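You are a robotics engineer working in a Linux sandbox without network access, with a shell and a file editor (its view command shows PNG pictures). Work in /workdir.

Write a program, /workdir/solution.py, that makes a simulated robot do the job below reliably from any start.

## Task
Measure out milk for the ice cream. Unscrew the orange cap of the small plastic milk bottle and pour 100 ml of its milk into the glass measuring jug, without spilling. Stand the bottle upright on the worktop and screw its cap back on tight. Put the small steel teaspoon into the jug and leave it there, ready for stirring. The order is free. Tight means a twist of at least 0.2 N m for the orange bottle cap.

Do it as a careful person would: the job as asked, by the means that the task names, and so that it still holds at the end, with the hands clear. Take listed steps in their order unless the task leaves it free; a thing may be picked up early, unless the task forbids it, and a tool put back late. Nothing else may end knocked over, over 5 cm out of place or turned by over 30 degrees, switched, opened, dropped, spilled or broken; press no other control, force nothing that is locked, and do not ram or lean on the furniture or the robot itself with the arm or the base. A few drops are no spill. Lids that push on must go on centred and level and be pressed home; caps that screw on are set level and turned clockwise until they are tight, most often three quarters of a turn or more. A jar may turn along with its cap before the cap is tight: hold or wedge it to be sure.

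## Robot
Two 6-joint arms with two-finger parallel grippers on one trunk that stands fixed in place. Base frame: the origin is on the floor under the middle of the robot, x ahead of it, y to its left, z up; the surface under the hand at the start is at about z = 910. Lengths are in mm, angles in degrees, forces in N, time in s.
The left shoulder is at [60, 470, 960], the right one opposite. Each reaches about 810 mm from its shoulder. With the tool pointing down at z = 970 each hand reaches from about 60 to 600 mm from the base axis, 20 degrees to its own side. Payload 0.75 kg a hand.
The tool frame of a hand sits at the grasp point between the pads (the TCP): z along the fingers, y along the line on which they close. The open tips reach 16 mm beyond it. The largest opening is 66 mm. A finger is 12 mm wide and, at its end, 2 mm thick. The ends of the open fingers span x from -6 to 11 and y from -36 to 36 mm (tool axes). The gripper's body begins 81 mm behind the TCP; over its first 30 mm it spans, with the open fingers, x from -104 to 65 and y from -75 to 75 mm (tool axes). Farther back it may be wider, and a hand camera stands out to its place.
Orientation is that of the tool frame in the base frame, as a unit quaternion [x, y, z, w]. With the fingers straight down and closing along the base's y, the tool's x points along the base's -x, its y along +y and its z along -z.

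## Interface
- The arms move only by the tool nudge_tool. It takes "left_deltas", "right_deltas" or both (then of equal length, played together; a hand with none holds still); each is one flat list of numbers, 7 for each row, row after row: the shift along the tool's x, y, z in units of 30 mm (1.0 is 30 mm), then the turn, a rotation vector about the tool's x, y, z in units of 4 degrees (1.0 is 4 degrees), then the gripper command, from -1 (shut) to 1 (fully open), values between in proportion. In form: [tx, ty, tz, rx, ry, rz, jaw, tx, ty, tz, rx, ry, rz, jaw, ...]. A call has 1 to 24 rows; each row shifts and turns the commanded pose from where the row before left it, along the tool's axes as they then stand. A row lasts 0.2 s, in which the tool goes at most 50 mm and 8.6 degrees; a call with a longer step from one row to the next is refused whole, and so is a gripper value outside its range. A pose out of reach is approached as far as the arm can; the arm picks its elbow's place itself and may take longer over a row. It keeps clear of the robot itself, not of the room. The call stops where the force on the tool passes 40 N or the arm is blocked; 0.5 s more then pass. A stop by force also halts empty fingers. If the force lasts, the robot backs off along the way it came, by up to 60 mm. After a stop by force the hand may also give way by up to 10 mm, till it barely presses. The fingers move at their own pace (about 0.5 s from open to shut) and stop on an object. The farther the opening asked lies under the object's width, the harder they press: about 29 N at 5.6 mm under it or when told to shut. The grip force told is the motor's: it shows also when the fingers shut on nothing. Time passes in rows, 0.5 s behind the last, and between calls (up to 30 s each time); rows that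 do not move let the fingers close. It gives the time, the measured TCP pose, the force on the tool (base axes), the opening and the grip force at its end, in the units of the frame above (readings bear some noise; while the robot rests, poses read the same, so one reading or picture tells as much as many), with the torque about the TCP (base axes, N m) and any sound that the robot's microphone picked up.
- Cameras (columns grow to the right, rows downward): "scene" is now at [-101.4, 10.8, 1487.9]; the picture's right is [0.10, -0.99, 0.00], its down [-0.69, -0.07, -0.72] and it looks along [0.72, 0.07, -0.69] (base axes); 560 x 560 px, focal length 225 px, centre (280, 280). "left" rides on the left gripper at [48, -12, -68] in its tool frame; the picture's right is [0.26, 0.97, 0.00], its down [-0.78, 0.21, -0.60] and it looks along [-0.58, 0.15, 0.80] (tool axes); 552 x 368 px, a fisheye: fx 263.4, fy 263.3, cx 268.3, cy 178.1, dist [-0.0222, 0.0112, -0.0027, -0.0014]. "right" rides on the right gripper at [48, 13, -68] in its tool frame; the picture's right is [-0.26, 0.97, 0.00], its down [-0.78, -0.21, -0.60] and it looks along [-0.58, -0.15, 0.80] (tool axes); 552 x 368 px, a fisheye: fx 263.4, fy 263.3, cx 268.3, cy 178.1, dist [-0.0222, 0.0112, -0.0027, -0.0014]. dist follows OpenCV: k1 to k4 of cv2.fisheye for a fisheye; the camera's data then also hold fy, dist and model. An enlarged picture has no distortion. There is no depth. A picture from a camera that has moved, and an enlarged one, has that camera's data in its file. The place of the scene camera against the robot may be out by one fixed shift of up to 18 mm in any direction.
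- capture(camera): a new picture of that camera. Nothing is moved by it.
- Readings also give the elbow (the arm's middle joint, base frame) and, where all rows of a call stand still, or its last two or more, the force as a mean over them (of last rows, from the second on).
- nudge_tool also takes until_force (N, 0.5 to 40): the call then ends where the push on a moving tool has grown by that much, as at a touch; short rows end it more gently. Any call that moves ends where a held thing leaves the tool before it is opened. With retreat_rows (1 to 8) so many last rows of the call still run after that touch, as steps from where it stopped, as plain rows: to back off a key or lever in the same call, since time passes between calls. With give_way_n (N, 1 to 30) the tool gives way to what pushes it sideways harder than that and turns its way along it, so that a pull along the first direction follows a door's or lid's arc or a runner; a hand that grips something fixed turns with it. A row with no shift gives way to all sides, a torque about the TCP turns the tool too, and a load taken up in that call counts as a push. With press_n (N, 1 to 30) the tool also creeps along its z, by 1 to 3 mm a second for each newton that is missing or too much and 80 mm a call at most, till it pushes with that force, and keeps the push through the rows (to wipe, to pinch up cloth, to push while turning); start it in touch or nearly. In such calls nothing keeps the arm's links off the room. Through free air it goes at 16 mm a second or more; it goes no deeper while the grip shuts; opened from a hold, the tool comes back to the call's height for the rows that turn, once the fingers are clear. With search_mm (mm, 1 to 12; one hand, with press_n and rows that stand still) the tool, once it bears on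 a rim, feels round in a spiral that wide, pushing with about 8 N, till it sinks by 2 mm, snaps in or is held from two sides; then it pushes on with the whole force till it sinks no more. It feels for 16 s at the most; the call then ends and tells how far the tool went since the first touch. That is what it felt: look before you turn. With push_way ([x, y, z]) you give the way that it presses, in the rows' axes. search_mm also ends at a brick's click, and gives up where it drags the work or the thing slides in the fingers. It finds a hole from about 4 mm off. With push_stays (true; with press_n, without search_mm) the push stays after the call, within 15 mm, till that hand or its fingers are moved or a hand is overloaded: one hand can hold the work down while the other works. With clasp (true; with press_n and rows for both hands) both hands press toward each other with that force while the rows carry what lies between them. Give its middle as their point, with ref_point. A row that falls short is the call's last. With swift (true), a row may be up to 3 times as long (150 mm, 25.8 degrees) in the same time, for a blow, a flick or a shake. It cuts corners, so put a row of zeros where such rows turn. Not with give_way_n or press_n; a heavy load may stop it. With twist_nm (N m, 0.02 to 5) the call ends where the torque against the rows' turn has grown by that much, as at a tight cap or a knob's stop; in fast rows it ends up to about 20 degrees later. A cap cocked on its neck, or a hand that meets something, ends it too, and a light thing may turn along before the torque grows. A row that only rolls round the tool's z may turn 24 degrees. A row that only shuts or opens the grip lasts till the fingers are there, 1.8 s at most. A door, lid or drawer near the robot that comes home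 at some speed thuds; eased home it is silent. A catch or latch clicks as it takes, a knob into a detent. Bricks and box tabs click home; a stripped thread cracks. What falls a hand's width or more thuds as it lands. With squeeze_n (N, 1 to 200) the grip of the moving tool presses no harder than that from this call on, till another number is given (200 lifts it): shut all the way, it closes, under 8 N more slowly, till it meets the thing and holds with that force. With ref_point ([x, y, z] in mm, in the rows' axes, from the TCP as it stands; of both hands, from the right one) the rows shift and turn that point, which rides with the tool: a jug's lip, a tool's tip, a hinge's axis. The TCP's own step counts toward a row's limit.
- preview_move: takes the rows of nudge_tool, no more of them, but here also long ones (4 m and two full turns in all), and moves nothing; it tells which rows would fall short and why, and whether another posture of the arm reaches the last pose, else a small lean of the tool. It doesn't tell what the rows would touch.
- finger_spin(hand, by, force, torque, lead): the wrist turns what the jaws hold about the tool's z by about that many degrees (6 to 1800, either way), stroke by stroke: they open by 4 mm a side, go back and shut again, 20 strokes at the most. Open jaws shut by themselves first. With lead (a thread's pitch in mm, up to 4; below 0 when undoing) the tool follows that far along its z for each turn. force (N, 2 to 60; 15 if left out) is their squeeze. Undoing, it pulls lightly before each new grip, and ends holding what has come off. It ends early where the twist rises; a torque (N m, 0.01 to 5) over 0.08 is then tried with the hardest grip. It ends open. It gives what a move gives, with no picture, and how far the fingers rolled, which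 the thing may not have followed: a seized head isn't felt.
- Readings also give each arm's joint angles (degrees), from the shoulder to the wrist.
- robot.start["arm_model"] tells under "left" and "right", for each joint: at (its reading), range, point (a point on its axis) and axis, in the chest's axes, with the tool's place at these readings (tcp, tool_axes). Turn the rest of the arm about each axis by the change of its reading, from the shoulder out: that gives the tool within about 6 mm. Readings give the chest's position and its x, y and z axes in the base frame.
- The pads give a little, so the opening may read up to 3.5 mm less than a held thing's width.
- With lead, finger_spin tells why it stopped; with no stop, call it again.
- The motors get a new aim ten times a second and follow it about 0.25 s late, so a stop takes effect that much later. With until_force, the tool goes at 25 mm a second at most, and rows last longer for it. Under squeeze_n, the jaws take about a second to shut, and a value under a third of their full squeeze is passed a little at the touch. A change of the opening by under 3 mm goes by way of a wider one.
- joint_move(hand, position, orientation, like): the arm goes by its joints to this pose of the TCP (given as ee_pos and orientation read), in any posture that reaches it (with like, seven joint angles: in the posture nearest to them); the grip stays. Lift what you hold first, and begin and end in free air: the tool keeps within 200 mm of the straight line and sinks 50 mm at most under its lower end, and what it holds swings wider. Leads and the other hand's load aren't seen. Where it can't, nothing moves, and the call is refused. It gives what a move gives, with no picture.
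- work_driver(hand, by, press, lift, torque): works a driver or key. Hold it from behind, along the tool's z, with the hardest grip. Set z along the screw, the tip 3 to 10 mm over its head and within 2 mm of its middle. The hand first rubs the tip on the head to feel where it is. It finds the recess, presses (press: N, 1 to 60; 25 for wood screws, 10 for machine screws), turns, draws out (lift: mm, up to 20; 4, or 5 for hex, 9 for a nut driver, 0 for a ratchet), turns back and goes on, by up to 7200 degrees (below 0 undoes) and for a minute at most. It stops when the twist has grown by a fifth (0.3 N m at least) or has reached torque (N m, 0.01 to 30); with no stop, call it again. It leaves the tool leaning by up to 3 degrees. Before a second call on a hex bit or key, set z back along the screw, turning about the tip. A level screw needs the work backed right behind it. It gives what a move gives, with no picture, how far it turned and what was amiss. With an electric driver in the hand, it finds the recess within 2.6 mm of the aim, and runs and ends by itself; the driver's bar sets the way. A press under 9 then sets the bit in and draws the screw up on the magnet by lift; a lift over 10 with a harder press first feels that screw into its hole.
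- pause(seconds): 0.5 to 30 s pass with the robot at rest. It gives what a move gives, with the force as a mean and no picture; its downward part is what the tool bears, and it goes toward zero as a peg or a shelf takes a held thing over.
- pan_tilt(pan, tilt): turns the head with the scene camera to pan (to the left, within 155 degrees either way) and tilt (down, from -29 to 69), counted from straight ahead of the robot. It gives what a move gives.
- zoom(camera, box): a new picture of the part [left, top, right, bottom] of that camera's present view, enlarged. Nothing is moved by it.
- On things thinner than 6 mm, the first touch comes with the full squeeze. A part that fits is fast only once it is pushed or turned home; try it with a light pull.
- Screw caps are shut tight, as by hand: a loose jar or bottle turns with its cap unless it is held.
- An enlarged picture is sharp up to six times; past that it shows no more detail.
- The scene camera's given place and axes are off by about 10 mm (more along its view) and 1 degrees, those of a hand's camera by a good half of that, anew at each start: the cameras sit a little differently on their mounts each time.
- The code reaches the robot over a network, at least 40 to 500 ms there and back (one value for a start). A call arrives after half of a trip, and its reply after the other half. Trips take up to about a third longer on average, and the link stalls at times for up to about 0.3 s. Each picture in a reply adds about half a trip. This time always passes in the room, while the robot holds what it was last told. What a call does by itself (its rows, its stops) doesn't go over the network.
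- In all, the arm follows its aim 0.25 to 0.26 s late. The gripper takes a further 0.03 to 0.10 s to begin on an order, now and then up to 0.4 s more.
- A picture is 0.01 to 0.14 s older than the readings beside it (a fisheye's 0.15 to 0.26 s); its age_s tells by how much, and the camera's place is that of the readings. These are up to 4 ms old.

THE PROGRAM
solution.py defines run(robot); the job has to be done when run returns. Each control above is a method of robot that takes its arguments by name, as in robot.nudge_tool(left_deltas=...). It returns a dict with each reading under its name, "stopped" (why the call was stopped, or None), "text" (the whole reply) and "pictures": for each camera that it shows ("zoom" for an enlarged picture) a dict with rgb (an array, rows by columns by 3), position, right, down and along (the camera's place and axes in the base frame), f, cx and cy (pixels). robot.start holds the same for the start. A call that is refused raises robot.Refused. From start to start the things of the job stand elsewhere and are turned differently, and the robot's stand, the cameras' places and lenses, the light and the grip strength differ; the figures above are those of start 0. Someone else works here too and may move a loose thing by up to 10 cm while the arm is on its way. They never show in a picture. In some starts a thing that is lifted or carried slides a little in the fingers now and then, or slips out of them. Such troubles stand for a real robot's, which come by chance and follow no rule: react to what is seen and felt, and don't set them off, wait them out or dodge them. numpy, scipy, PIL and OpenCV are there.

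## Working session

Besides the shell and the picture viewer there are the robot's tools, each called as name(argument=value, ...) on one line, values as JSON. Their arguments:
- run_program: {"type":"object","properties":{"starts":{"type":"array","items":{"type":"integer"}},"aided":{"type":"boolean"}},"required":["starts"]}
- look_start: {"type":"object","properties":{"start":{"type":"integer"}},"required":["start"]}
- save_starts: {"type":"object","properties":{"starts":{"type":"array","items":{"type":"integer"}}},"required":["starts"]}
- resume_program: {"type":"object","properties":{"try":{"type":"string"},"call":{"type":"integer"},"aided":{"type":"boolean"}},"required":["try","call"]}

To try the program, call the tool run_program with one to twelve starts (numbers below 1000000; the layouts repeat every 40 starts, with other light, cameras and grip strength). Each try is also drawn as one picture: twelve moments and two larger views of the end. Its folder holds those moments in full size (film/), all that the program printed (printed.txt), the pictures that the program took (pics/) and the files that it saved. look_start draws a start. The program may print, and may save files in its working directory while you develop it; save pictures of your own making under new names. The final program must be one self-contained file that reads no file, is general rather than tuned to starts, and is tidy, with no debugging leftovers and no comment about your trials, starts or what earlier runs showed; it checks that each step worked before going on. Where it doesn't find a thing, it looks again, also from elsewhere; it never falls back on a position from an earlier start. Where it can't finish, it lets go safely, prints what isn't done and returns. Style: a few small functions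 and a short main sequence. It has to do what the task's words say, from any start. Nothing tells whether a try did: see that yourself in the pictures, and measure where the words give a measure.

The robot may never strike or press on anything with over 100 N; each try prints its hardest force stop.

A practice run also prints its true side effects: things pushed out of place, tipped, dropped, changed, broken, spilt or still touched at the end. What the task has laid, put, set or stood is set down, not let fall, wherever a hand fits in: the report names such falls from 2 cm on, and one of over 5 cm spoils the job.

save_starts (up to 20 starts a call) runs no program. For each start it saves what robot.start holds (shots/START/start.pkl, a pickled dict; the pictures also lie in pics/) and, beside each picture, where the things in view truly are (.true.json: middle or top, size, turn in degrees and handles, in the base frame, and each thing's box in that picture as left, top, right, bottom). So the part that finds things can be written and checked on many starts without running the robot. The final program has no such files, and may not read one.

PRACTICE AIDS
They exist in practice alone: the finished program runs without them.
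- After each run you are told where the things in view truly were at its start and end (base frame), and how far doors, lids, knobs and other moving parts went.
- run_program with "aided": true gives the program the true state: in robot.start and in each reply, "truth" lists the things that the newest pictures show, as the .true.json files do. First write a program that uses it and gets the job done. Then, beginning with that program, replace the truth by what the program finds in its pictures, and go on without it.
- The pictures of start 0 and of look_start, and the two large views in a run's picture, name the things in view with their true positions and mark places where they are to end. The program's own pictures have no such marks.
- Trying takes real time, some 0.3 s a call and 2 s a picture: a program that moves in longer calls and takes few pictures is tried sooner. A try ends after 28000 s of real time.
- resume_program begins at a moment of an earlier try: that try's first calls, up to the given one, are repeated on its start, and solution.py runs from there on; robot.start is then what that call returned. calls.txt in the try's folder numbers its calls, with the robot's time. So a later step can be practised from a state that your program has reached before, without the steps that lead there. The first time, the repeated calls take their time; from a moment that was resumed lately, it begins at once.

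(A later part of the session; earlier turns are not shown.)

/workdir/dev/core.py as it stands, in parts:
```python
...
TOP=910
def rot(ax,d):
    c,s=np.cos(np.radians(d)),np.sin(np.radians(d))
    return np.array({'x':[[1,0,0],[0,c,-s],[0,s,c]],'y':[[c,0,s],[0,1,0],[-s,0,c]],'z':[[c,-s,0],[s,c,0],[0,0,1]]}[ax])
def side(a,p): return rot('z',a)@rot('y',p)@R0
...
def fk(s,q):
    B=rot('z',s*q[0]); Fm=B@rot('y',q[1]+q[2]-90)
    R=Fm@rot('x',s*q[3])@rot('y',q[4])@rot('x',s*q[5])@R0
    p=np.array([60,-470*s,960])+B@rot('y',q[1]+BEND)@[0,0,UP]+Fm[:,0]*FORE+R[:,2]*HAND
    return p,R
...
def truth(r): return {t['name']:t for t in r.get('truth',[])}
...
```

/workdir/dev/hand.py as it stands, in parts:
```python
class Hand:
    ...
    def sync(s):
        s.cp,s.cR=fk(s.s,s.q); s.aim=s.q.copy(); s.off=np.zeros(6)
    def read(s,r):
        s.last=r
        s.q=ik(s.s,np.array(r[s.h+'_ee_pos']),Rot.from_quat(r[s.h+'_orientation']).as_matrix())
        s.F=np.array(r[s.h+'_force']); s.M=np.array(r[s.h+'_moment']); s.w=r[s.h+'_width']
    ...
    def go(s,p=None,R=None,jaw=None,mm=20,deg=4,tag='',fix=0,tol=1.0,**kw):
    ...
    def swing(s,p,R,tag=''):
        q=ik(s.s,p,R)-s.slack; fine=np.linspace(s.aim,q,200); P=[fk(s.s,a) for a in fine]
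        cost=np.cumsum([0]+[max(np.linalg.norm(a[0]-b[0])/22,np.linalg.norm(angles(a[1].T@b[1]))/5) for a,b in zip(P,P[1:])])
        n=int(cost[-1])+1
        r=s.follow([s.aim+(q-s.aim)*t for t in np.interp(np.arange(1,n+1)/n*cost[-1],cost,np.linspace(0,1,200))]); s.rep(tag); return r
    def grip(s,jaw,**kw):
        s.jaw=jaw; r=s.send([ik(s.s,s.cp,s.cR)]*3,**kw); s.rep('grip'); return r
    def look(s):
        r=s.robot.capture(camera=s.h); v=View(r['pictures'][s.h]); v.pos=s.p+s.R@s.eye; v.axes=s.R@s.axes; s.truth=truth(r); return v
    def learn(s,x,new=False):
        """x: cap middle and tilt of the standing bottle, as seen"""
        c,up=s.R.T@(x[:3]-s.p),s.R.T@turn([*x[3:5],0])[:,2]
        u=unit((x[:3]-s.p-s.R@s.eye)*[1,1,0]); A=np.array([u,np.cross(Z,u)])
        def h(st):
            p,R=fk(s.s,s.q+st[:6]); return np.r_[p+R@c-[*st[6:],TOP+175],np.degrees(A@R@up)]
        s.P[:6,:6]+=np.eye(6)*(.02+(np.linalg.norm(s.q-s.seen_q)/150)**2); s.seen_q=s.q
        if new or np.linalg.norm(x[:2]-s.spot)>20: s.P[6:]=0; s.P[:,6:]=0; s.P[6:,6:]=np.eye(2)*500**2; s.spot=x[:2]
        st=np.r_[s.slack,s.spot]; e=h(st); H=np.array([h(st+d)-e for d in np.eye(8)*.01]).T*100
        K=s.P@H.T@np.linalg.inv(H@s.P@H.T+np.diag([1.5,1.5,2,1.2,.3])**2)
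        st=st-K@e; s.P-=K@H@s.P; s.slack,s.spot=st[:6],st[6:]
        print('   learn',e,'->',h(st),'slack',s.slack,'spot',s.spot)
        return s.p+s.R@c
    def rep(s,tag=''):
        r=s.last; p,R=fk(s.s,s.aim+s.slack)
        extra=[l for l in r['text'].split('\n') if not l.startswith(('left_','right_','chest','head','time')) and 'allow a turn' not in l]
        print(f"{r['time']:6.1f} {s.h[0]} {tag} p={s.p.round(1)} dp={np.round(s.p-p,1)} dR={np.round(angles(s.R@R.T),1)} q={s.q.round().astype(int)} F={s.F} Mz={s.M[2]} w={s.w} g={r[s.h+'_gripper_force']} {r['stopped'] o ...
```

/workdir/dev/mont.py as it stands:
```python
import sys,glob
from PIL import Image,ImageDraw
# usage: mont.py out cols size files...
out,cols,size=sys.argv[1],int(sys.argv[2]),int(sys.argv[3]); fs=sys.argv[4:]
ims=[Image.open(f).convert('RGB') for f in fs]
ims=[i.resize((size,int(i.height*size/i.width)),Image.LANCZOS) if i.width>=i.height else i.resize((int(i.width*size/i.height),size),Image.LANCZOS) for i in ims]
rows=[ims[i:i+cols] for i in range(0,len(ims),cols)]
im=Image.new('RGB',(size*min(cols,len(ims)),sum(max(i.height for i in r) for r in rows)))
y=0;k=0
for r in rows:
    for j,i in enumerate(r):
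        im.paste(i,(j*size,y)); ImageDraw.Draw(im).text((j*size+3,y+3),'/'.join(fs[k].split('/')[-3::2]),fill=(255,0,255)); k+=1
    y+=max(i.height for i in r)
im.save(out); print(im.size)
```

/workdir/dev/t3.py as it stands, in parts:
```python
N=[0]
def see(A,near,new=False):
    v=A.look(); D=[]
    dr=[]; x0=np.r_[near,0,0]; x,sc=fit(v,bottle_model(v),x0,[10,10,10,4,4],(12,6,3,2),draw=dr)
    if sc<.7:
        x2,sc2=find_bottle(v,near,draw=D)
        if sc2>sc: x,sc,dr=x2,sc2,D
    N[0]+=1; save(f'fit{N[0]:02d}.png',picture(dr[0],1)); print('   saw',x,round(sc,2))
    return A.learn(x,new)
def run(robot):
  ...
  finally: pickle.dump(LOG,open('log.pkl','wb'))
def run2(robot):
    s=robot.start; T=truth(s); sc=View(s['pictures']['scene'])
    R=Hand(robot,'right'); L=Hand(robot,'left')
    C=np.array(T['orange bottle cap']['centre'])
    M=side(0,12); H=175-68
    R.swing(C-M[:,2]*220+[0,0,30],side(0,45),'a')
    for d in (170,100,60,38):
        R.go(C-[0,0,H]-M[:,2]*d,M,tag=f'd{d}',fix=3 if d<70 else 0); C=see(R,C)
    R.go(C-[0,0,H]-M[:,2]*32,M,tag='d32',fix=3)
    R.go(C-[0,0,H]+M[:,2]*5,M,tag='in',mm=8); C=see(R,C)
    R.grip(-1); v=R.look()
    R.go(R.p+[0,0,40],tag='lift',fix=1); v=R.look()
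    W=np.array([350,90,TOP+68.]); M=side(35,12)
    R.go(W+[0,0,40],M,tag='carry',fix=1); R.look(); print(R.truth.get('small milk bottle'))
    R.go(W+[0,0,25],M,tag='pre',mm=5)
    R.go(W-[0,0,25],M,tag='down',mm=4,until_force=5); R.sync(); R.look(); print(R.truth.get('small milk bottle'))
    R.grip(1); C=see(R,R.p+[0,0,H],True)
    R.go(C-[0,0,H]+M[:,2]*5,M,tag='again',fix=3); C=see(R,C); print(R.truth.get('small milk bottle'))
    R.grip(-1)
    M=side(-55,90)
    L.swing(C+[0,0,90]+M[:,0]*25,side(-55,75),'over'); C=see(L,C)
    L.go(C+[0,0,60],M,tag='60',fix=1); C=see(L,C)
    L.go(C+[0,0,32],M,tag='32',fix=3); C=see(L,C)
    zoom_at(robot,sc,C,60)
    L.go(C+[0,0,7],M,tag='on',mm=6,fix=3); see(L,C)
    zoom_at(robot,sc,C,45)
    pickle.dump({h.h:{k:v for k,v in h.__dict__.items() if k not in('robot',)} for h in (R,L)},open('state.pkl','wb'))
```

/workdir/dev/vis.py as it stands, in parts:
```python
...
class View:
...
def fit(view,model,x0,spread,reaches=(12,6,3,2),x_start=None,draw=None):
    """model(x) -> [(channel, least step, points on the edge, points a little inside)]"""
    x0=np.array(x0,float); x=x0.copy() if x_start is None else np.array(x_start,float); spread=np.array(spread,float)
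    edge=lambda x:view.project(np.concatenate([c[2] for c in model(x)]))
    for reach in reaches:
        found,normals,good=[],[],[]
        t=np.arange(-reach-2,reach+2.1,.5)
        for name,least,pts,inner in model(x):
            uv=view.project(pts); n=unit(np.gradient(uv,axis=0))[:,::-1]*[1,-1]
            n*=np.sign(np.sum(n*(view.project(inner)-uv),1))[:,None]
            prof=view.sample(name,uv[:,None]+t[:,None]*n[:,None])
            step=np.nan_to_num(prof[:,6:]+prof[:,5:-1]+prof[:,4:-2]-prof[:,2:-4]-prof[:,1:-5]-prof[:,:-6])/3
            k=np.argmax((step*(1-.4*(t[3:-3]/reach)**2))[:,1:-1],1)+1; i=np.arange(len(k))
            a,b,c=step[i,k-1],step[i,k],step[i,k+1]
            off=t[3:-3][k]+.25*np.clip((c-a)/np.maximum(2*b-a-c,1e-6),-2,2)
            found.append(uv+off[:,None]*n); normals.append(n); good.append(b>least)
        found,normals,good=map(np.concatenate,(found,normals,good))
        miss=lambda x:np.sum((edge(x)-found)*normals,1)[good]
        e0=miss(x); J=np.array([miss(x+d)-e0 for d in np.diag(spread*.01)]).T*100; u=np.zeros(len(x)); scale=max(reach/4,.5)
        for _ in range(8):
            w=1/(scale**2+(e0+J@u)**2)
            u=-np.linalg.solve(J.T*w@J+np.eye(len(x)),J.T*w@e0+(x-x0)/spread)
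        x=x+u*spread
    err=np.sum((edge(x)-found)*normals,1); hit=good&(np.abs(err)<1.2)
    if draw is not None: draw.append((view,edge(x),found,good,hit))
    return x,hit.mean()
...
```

View /tmp/a.png

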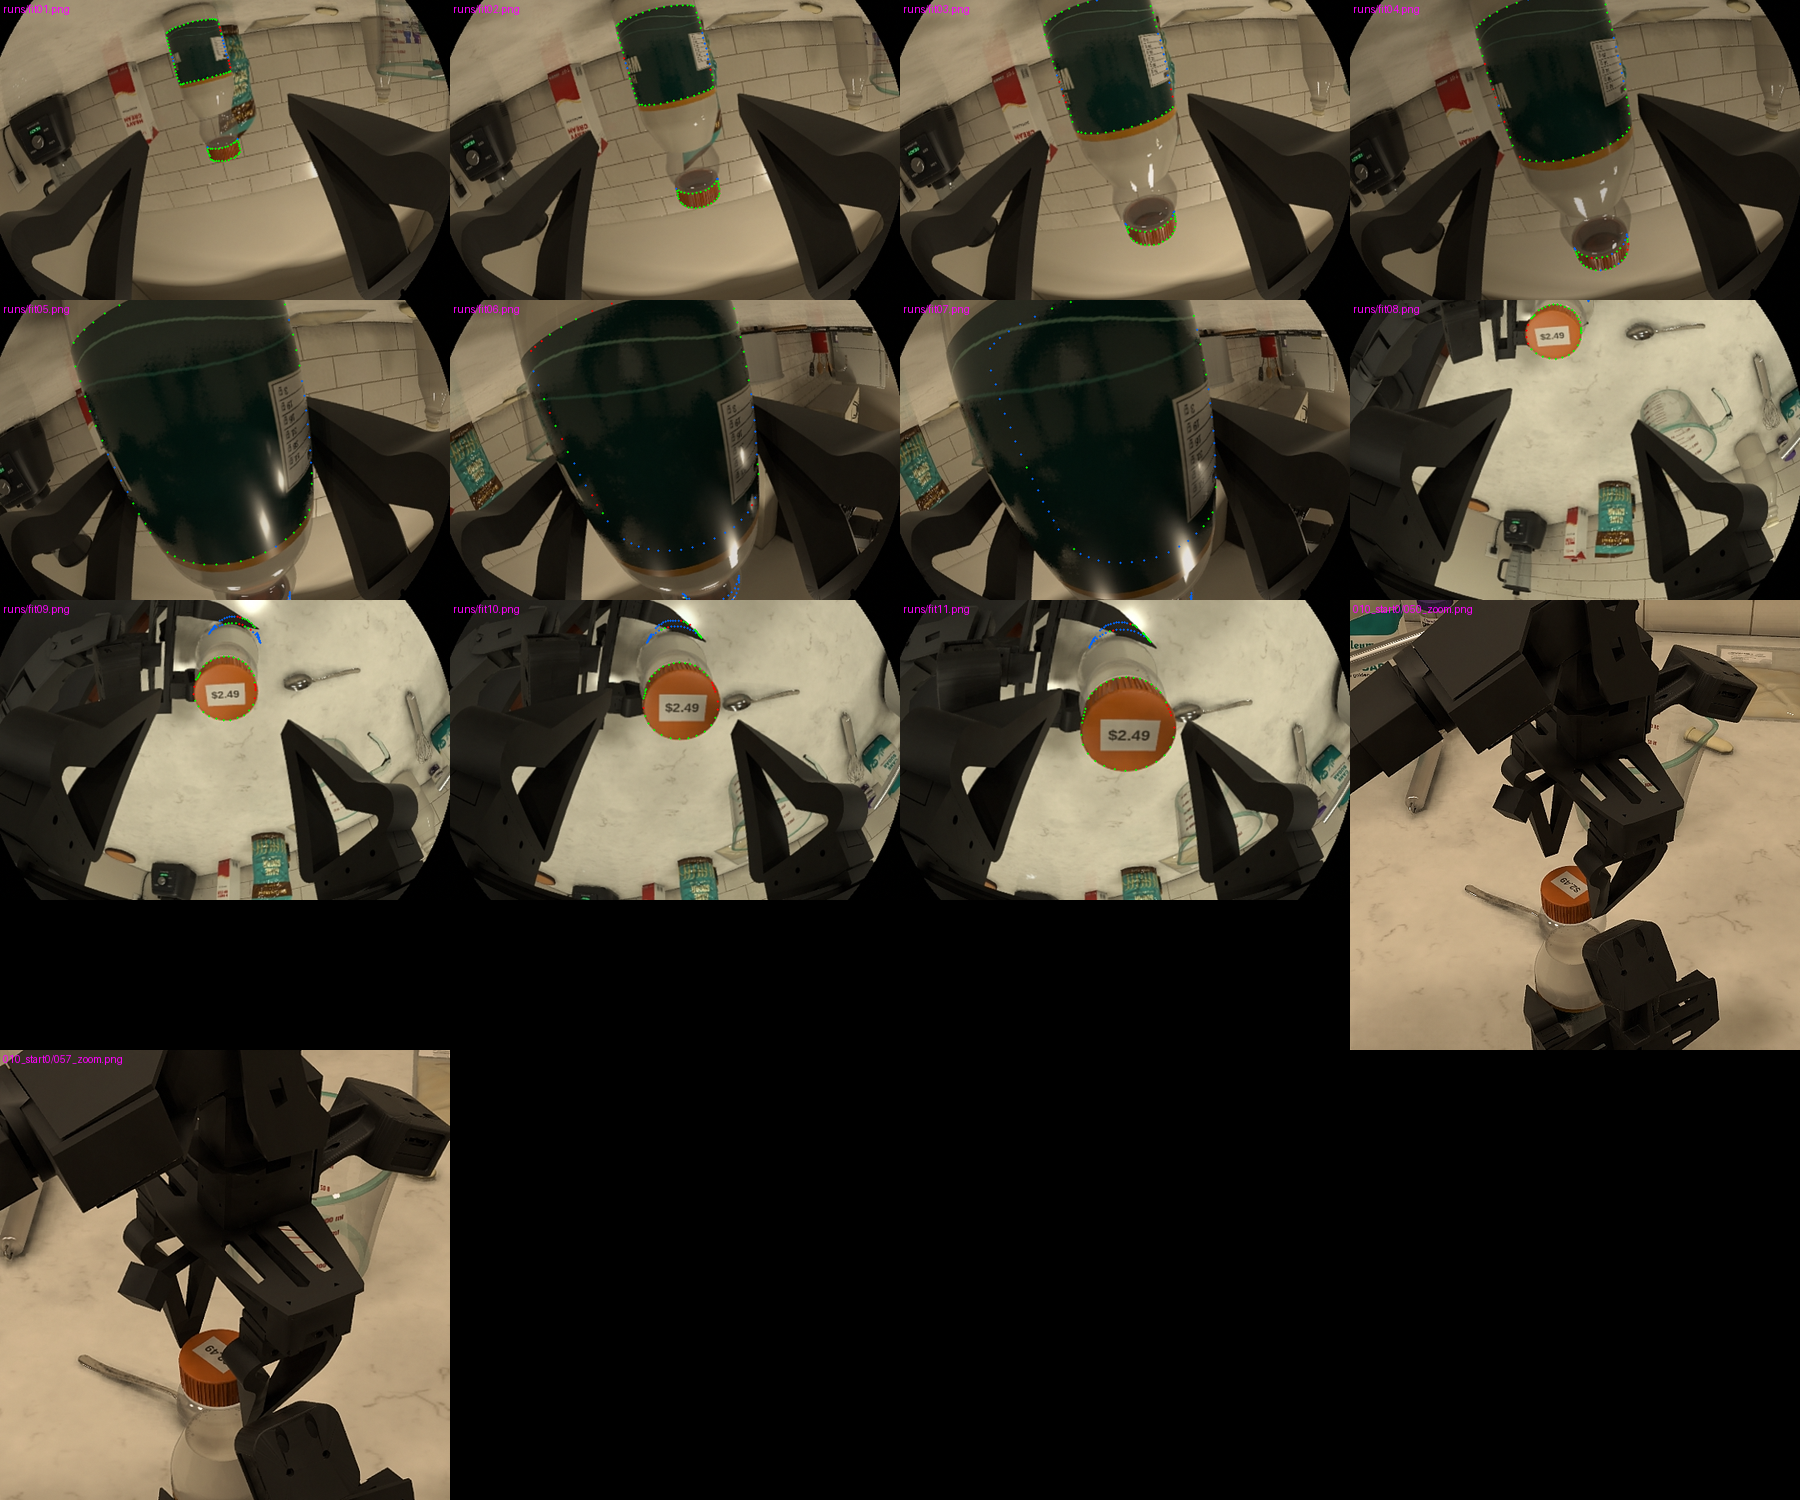

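```bash
cd /workdir
python3 - <<'E'
s=open('/workdir/dev/hand.py').read()
s=s.replace("def learn(s,x,new=False):","def learn(s,x,new=False,tilt=(2,.35)):").replace("np.diag([1.5,1.5,2,1.2,.3])","np.diag([2,2,2,*tilt])")
open('/workdir/dev/hand.py','w').write(s)
s=open('/workdir/dev/t3.py').read()
a=s.index("def run2"); 
s=s[:a].replace("def see(A,near,new=False):","def see(A,near,new=False,**kw):").replace("A.learn(x,new)","A.learn(x,new,**kw)")
s+='''
H=175-68
def take(R,C,M,ds=(170,100,60,40)):
    for d in ds:
        R.go(C-[0,0,H]-M[:,2]*d,M,tag=f'd{d}',fix=3 if d<70 else 0); C=see(R,C,d==ds[0])
    R.go(C-[0,0,H]-M[:,2]*32,M,tag='d32',fix=3)
    R.go(C-[0,0,H]+M[:,2]*2,M,tag='in',mm=8)
    R.grip(-1); return C
def tell(A):
    T=A.truth
    print('   TRUE',[(n[:6],T[n]['centre'],T[n]['yaw'],T[n]['tilt']) for n in ('small milk bottle','orange bottle cap') if n in T])
def run2(robot):
    s=robot.start; T=truth(s); sc=View(s['pictures']['scene'])
    R=Hand(robot,'right'); L=Hand(robot,'left')
    C=np.array(T['orange bottle cap']['centre'])
    M=side(0,12)
    R.swing(C-M[:,2]*220+[0,0,30],side(0,45),'a')
    take(R,C,M)
    R.go(R.p+[0,0,40],tag='lift',fix=1)
    W=np.array([380,110,TOP+68.]); M=side(38,12)
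    R.go(W+[0,0,40],M,tag='carry',fix=1)
    R.go(W+[0,0,25],M,tag='pre',mm=5)
    R.go(W-[0,0,25],M,tag='down',mm=4,until_force=5); R.sync()
    R.grip(1); C=R.p+[0,0,H]
    R.go(R.p-M[:,2]*110,M,tag='back',mm=10)
    for a in (-15,-100):
        Mc=side(a,90); P=C+[0,0,60]+Mc[:,0]*65
        (L.swing if a==-15 else L.go)(P,Mc,tag='over'); C=see(L,C)
    Mc=side(-55,90); CL=C
    L.go(C+[0,0,70]+Mc[:,0]*30,Mc,tag='wait'); 
    take(R,R.p+M[:,2]*110+[0,0,H],M,(100,60,40))
    Mc=side(-55,90)@rot('z',-100); C=CL
    L.go(C+[0,0,40],Mc,tag='40',fix=1); C=see(L,C,tilt=(9,9))
    L.go(C+[0,0,7],Mc,tag='on',mm=6,fix=3); C=see(L,C,tilt=(9,9)); tell(L)
    L.go(C+[0,0,7],Mc,tag='on',mm=6,fix=3)
    L.grip(-1); L.look(); tell(L)
    pickle.dump({h.h:{k:v for k,v in h.__dict__.items() if k not in('robot',)} for h in (R,L)},open('state.pkl','wb'))
    for k in range(8):
        r=L.go(R=fk(L.s,L.aim+L.slack)[1]@rot('z',-15),tag='turn'); R.read(r); R.rep(); L.look(); tell(L)
'''
open('/workdir/dev/t3.py','w').write(s.replace("rot('z',-100); C=CL","rot('z',140); C=CL").replace("range(8):\n        r=L.go(R=fk(L.s,L.aim+L.slack)[1]@rot('z',-15)","range(10):\n        r=L.go(R=fk(L.s,L.aim+L.slack)[1]@rot('z',-29)"))
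E
cat dev/core.py dev/vis.py dev/hand.py dev/t3.py > solution.py
```

```text
(no output)
```

run_program(starts=[0], aided=true)

```text
start 0: the program ran to its end; ended at 115 s after 84 calls; force stops 0; side effects: small milk is still touched; small milk/cap is still touched; picture: runs/011_start0/film.png
truly, at the start (base frame, mm): small milk bottle middle [647.0, -234.0, 1000.0], turned -5.0 degrees; glass measuring jug middle [625.0, 109.0, 968.0], turned -84.0 degrees; quartz worktop top [630.0, -40.0, 910.0], turned -90.0 degrees; teaspoon middle [464.0, 175.0, 917.0], turned -118.0 degrees; steel pot middle [661.0, 466.0, 1000.0], turned -64.0 degrees; orange bottle cap middle [647.0, -234.0, 1085.0], turned -5.0 degrees; top left drawer unit drawer middle [472.0, 622.0, 779.0], slid to 0.0 (shut 0.0, open 475.0)
truly, at the end (base frame, mm): small milk bottle middle [357.0, 117.0, 1000.0], turned 33.0 degrees; glass measuring jug middle [625.0, 109.0, 968.0], turned -84.0 degrees; quartz worktop top [630.0, -40.0, 910.0], turned -90.0 degrees; teaspoon middle [464.0, 175.0, 917.0], turned -118.0 degrees; orange bottle cap middle [357.0, 117.0, 1088.0], turned -36.0 degrees; short whisk middle [720.0, 328.0, 937.0], turned 2.0 degrees; latex finger cot middle [766.0, 1.0, 916.0], turned -28.0 degrees
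truly, parts that move: top left drawer unit drawer slides from 0 (shut) to 475 (open) mm: 0 at the start, 0 to 0 on the way, 0 at the end
=28.9  
   TRUE [('small ', [357.0, 117.0, 1000.0], 33.0, 0), ('orange', [358.0, 117.0, 1086.0], 149.0, 1)]
 102.2 l turn p=[ 363.   116.2 1093.8] dp=[1.1 1.1 1.5] dR=[-0.1 -0.4  0.2] q=[ 50  24  50  -2 107   2] F=[ 9.4 -7.6 18.7] Mz=-0.16 w=38.7 g=29.2  
 102.2 r  p=[381.4 112.5 973.5] dp=[ 0.3  2.  -3.9] dR=[-0.4  0.2  0.3] q=[  71   37   82 -112   36  125] F=[-2.3 -2.3  3.5] Mz=0.09 w=58.6 g=29.0  
   TRUE [('small ', [357.0, 117.0, 1000.0], 33.0, 0), ('orange', [357.0, 117.0, 1086.0], 179.0, 1)]
 104.8 l turn p=[ 361.9  116.3 1094.3] dp=[0.1 1.2 2. ] dR=[-0.1 -0.3  0. ] q=[ 50  24  50  -2 107  31] F=[-1.7  5.4  2.4] Mz=-0.14 w=38.7 g=29.3  
 104.8 r  p=[381.  112.8 973.4] dp=[-0.1  2.3 -4. ] dR=[-0.5 -0.   0.5] q=[  71   37   82 -112   36  125] F=[-1.3 -2.1  3.3] Mz=-0.13 w=58.6 g=28.5  
   TRUE [('small ', [357.0, 117.0, 1000.0], 33.0, 0), ('orange', [357.0, 118.0, 1087.0], -152.0, 0)]
 107.3 l turn p=[ 361.6  116.1 1094.5] dp=[-0.2  1.   2.2] dR=[-0.1 -0.2 -0.1] q=[ 50  24  50  -2 107  59] F=[ 3.9 -1.8 10.6] Mz=-0.06 w=38.7 g=28.9  
 107.3 r  p=[381.  112.8 973.4] dp=[-0.1  2.3 -4. ] dR=[-0.5 -0.   0.5] q=[  71   37   82 -112   36  125] F=[-1.9 -1.5  3.2] Mz=0.01 w=58.6 g=28.7  
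   TRUE [('small ', [357.0, 117.0, 1000.0], 33.0, 0), ('orange', [356.0, 117.0, 1087.0], -123.0, 0)]
 109.9 l turn p=[ 362.1  115.9 1095.1] dp=[0.2 0.8 2.8] dR=[-0.2 -0.1  0.3] q=[ 50  24  50  -2 107  89] F=[-5.9 10.3  4.9] Mz=-0.06 w=38.7 g=28.6  
 109.9 r  p=[381.1 112.7 973.4] dp=[-0.   2.2 -4. ] dR=[-0.5  0.1  0.4] q=[  71   37   82 -112   36  125] F=[-1.6 -3.4  2.3] Mz=0.12 w=58.6 g=28.8  
   TRUE [('small ', [357.0, 117.0, 1000.0], 33.0, 0), ('orange', [357.0, 117.0, 1087.0], -94.0, 0)]
 112.5 l turn p=[ 362.4  115.5 1095.4] dp=[0.5 0.4 3.1] dR=[-0.3 -0.2 -0. ] q=[ 50  24  50  -2 107 118] F=[ 1.8  2.1 13.8] Mz=-0.12 w=38.7 g=28.4  
 112.5 r  p=[381.3 112.6 973.4] dp=[ 0.2  2.1 -3.9] dR=[-0.5  0.2  0.4] q=[  71   37   82 -112   36  125] F=[-2.5 -2.7  2.9] Mz=0.09 w=58.6 g=28.4  
   TRUE [('small ', [357.0, 117.0, 1000.0], 33.0, 0), ('orange', [357.0, 117.0, 1088.0], -65.0, 0)]
 115.0 l turn p=[ 362.4  115.1 1095.4] dp=[ 0.6 -0.   3.1] dR=[-0.4 -0.7  0.1] q=[ 50  24  50  -2 107 147] F=[-4.5  8.4  7.5] Mz=-0.03 w=38.7 g=29.5  
 115.0 r  p=[381.2 112.7 973.4] dp=[ 0.1  2.2 -4. ] dR=[-0.5  0.1  0.4] q=[  71   37   82 -112   36  125] F=[-2.1 -1.2  3. ] Mz=-0.01 w=58.6 g=29.0  
   TRUE [('small ', [357.0, 117.0, 1000.0], 33.0, 0), ('orange', [357.0, 117.0, 1088.0], -36.0, 1)]
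```

```bash
cd /workdir; d=$(ls -d runs/*|tail -1); cut -c1-170 $d/printed.txt | tail -n +22 | head -44; python3 dev/mont.py /tmp/a.png 4 400 $d/fit0[56].png $d/fit1*.png $(ls $d/pics/*left.png | tail -4)
```

```text
  40.9 r back p=[ 295.    42.6 1022.9] dp=[ 1.  -2.  25.7] dR=[ 2.1 -0.   0.4] q=[  79   18  106 -112   45  131] F=[ 4.1 15.  -5.3] Mz=0.38 w=66.0 g=0.1  
  45.0 l over p=[ 314.3  127.9 1140.4] dp=[-1.7  0.2 -0.9] dR=[ 0.5 -0.4  0.1] q=[ 54  18  50  -1 112  38] F=[-11.7  17.3 -14.9] Mz=-0.08 w=66.3 g=0.1  
   saw [ 365.98  124.38 1078.34    2.35    1.67] 0.47
   learn [ 0.    0.   -6.66  1.67 -2.35] -> [-0.06  0.05  0.31  0.43 -0.03] slack [-0.01 -0.41 -0.5   0.42 -1.69  0.04] spot [369.47 116.64]
  51.0 l over p=[ 381.3  180.1 1146.3] dp=[ 0.6 -0.6  1. ] dR=[ 0.6 -0.4  0.4] q=[ 42  21  45  -1 117 -58] F=[-13.3  11.8 -10.6] Mz=-0.04 w=66.3 g=0.3  
   saw [ 368.69  109.16 1083.43    1.53   -1.68] 0.73
   learn [-0.77 -7.48 -1.57  1.59 -1.62] -> [-0.18 -0.85  0.04  1.45 -0.08] slack [-0.64 -0.57 -0.49  1.62 -0.43 -1.34] spot [362.61 114.28]
  54.4 l wait p=[ 345.3  139.3 1154. ] dp=[ 0.   1.3 -1. ] dR=[0.6 0.1 0. ] q=[ 50  24  39  -2 119  -4] F=[-13.9  17.3 -14.9] Mz=-0.02 w=66.3 g=0.1  
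  55.6 r d100 p=[ 301.3   48.8 1037.2] dp=[-1.4  0.2 16.3] dR=[ 0.6 -0.2  0.5] q=[  78   17  103 -108   42  125] F=[-3.5 -8.7 -3. ] Mz=-0.2 w=66.0 g=0.0  
   saw [ 381.23  109.24 1084.93   -0.3     0.21] 0.65
   learn [ 0.    0.   -0.07  0.34  0.14] -> [-0.   -0.    0.08  0.33  0.04] slack [-0.51  0.36  0.08 -0.9  -1.77 -0.6 ] spot [381.41 109.18]
  60.3 r d60 p=[336.1  72.5 989. ] dp=[ 0.9 -0.5 -1.6] dR=[-0.1  0.2  0. ] q=[  74   27   97 -114   41  130] F=[-3.3 -6.6  1.6] Mz=-0.2 w=66.0 g=0.0  
   saw [ 380.5   108.95 1086.08   -0.08    0.73] 0.68
   learn [-0.91 -0.23  1.08  0.66 -0.32] -> [-0.38 -0.14  0.19  0.67 -0.14] slack [-0.5   0.47  0.04 -1.02 -1.81 -0.66] spot [380.55 109.87]
  64.2 r d40 p=[350.3  85.  984.9] dp=[ 1.  -0.6 -1.7] dR=[ 0.  -0.  -0.1] q=[  73   30   92 -114   40  129] F=[ 2.5  9.5 -0.1] Mz=0.21 w=66.0 g=0.1  
   saw [ 379.55  109.41 1084.58   -0.15    0.68] 0.55
   learn [-1.   -0.46 -0.42  0.66 -0.22] -> [-0.54 -0.34 -0.24  0.63 -0.12] slack [-0.54  0.43  0.1  -1.11 -1.83 -0.69] spot [380.14 109.64]
  66.4 r d32 p=[355.5  90.7 984.5] dp=[0.5 0.6 0. ] dR=[ 0.  -0.1 -0.2] q=[  73   31   90 -113   39  128] F=[ -5.1 -14.7   1.4] Mz=-0.18 w=66.0 g=0.1  
  68.1 r in p=[380.1 111.  974. ] dp=[-1.   0.5 -3.4] dR=[-0.3  0.1  0.2] q=[  71   36   82 -112   36  125] F=[ -6.8 -16.6   1.9] Mz=-0.23 w=66.0 g=0.1  
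  69.5 r grip p=[380.9 111.3 973.5] dp=[-0.2  0.8 -3.8] dR=[-0.5  0.2  0.2] q=[  71   37   82 -112   36  125] F=[ -5.3 -10.7   3.3] Mz=-0.27 w=58.9 g=29.3  
  79.0 l 40 p=[ 363.5  113.2 1126.3] dp=[ 1.  -0.3  1.3] dR=[-0.  -0.2 -0.2] q=[  50   30   34   -2  117 -144] F=[ -7.3   7.8 -10.9] Mz=0.01 w=66.3 g=0.2  
   saw [ 359.77  119.43 1089.54    0.03   -0.83] 0.5
   learn [-2.84  5.16  4.54  0.83  0.08] -> [-0.67  1.07  0.31  0.79 -0.12] slack [-0.57 -0.06 -0.47  1.8  -1.06 -1.97] spot [361.96 114.76]
  84.2 l on p=[ 362.1  117.2 1091.5] dp=[ 0.8  1.4 -0.8] dR=[ 0.3  0.1 -0. ] q=[  50   24   51   -2  107 -144] F=[-12.6  13.8  -9.2] Mz=-0.06 w=66.3 g=0.1  
   saw [ 362.07  115.45 1085.86    0.68   -1.23] 0.46
   learn [0.11 0.69 0.86 1.28 0.58] -> [0.01 0.31 0.3  1.23 0.62] slack [-0.53  0.   -0.46  1.82 -1.08 -2.  ] spot [361.87 114.78]
   TRUE [('small ', [357.0, 117.0, 1000.0], 33.0, 0), ('orange', [357.0, 117.0, 1085.0], 33.0, 0)]
  87.7 l on p=[ 362.6  115.1 1092.7] dp=[ 0.7 -0.   0.4] dR=[0.1 0.1 0. ] q=[  50   25   50   -2  108 -143] F=[-12.6  15.5  -8.8] Mz=0.1 w=66.3 g=0.0  
  89.2 l grip p=[ 364.   114.6 1092.6] dp=[ 2.1 -0.5  0.3] dR=[ 0.1 -0.3  0. ] q=[  50   25   49   -2  107 -143] F=[-1.   3.3  3.4] Mz=-0.02 w=38.7 g=29.2  
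   TRUE [('small ', [358.0, 117.0, 1000.0], 33.0, 0), ('orange', [358.0, 117.0, 1085.0], 33.0, 0)]
  91.8 l turn p=[ 363.1  115.9 1092.9] dp=[1.2 0.9 0.6] dR=[-0.1 -0.5  0. ] q=[  50   24   51   -2  107 -115] F=[-0.3  1.2 -6.5] Mz=-0.08 w=38.7 g=28.9  
  91.8 r  p=[381.7 112.2 973.7] dp=[ 0.6  1.7 -3.7] dR=[-0.8 -0.2  0.5] q=[  70   37   82 -112   36  125] F=[-2.1 -2.7  2.9] Mz=-0.21 w=58.6 g=28.6  
   TRUE [('small ', [357.0, 117.0, 1000.0], 33.0, 0), ('orange', [357.0, 118.0, 1085.0], 62.0, 1)]
  94.4 l turn p=[ 362.8  116.1 1093.2] dp=[0.9 1.  0.9] dR=[-0.1 -0.2 -0.2] q=[ 50  24  50  -2 107 -86] F=[0.1 2.4 3.8] Mz=-0.1 w=38.7 g=29.0  
  94.4 r  p=[380.7 112.7 973.5] dp=[-0.4  2.2 -3.9] dR=[-0.5  0.1  0.5] q=[  71   37   82 -112   36  125] F=[-1.6 -3.8  2.7] Mz=0.02 w=58.6 g=29.0  
   TRUE [('small ', [357.0, 117.0, 1000.0], 33.0, 0), ('orange', [357.0, 117.0, 1085.0], 91.0, 0)]
  97.0 l turn p=[ 363.1  116.4 1093.7] dp=[1.2 1.3 1.4] dR=[ 0.1 -0.2  0.2] q=[ 50  24  50  -2 107 -56] F=[-13.5  16.1  -5.9] Mz=-0.08 w=38.7 g=28.4  
  97.0 r  p=[380.8 112.7 973.6] dp=[-0.3  2.2 -3.7] dR=[-0.4  0.2  0.4] q=[  71   37   82 -112   36  125] F=[-1.8 -2.5  2.2] Mz=-0.06 w=58.6 g=28.4  
   TRUE [('small ', [357.0, 117.0, 1000.0], 33.0, 0), ('orange', [357.0, 117.0, 1086.0], 121.0, 1)]
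  99.6 l turn p=[ 363.5  115.9 1093.8] dp=[1.6 0.8 1.5] dR=[-0.1 -0.2  0.2] q=[ 50  24  50  -2 107 -27] F=[ 5.6 -3.4 13.6] Mz=-0.07 w=38.7 g=29.2  
  99.6 r  p=[381.5 112.6 973.5] dp=[ 0.4  2.1 -3.8] dR=[-0.2  0.3  0.2] q=[  71   37   82 -112   36  125] F=[-1.7 -3.6  2.9] Mz=0.15 w=58.6 g=28.9  
   TRUE [('small ', [357.0, 117.0, 1000.0], 33.0, 0), ('orange', [358.0, 117.0, 1086.0], 149.0, 1)]
 102.2 l turn p=[ 363.   116.2 1093.8] dp=[1.1 1.1 1.5] dR=[-0.1 -0.4  0.2] q=[ 50  24  50  -2 107   2] F=[ 9.4 -7.6 18.7] Mz=-0.16 w=38.7 g=29.2  
 102.2 r  p=[381.4 112.5 973.5] dp=[ 0.3  2.  -3.9] dR=[-0.4  0.2  0.3] q=[  71   37   82 -112   36  125] F=[-2.3 -2.3  3.5] Mz=0.09 w=58.6 g=29.0  
(1600, 532)
```

View /tmp/a.png

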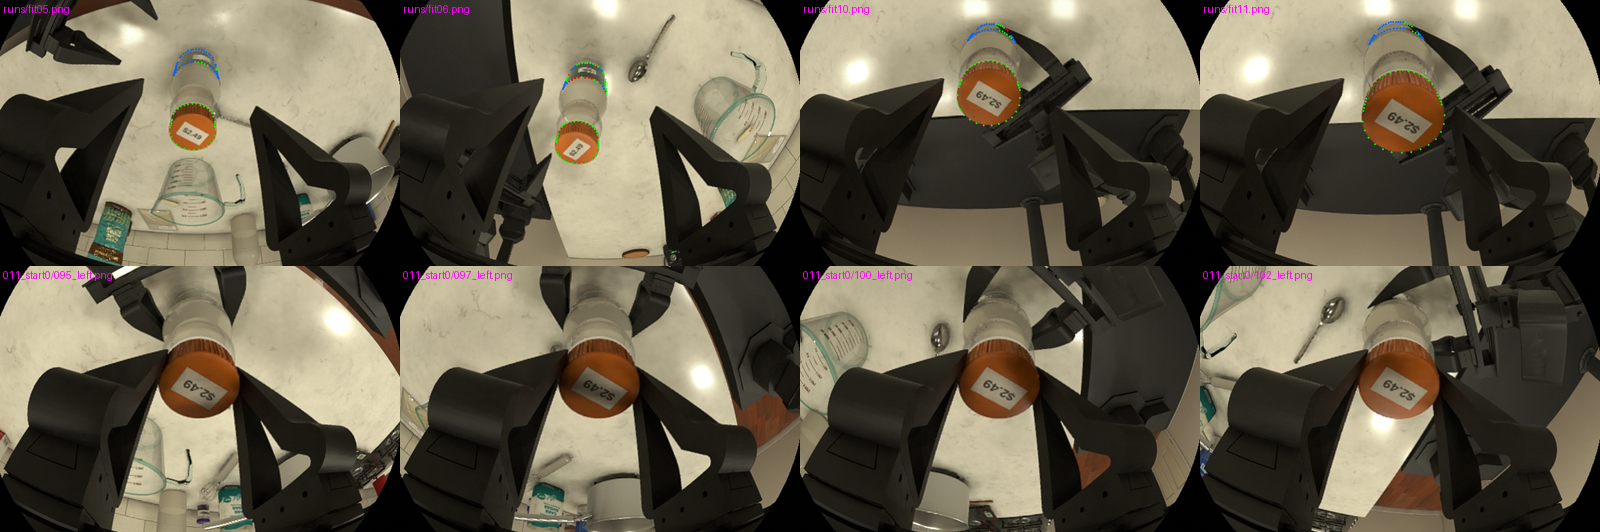

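```bash
cd /workdir; ls; ls dev runs; wc -l dev/*.py
```

```text
dev
pics
runs
shots
solution.py
start0
tab.py
dev:
base.py
bot.py
cal.py
cal2.py
core.py
fing.py
fing2.py
hand.py
mont.py
show.sh
t1.py
t2.py
t3.py
vis.py

runs:
002_start1
004_start3
005_start0
006_start0
007_start0
008_start0
009_start3
010_start0
011_start0
   80 dev/base.py
   24 dev/bot.py
   13 dev/cal.py
   10 dev/cal2.py
   35 dev/core.py
   21 dev/fing.py
   43 dev/fing2.py
   72 dev/hand.py
   14 dev/mont.py
   26 dev/t1.py
   26 dev/t2.py
   51 dev/t3.py
  124 dev/vis.py
  539 total
```

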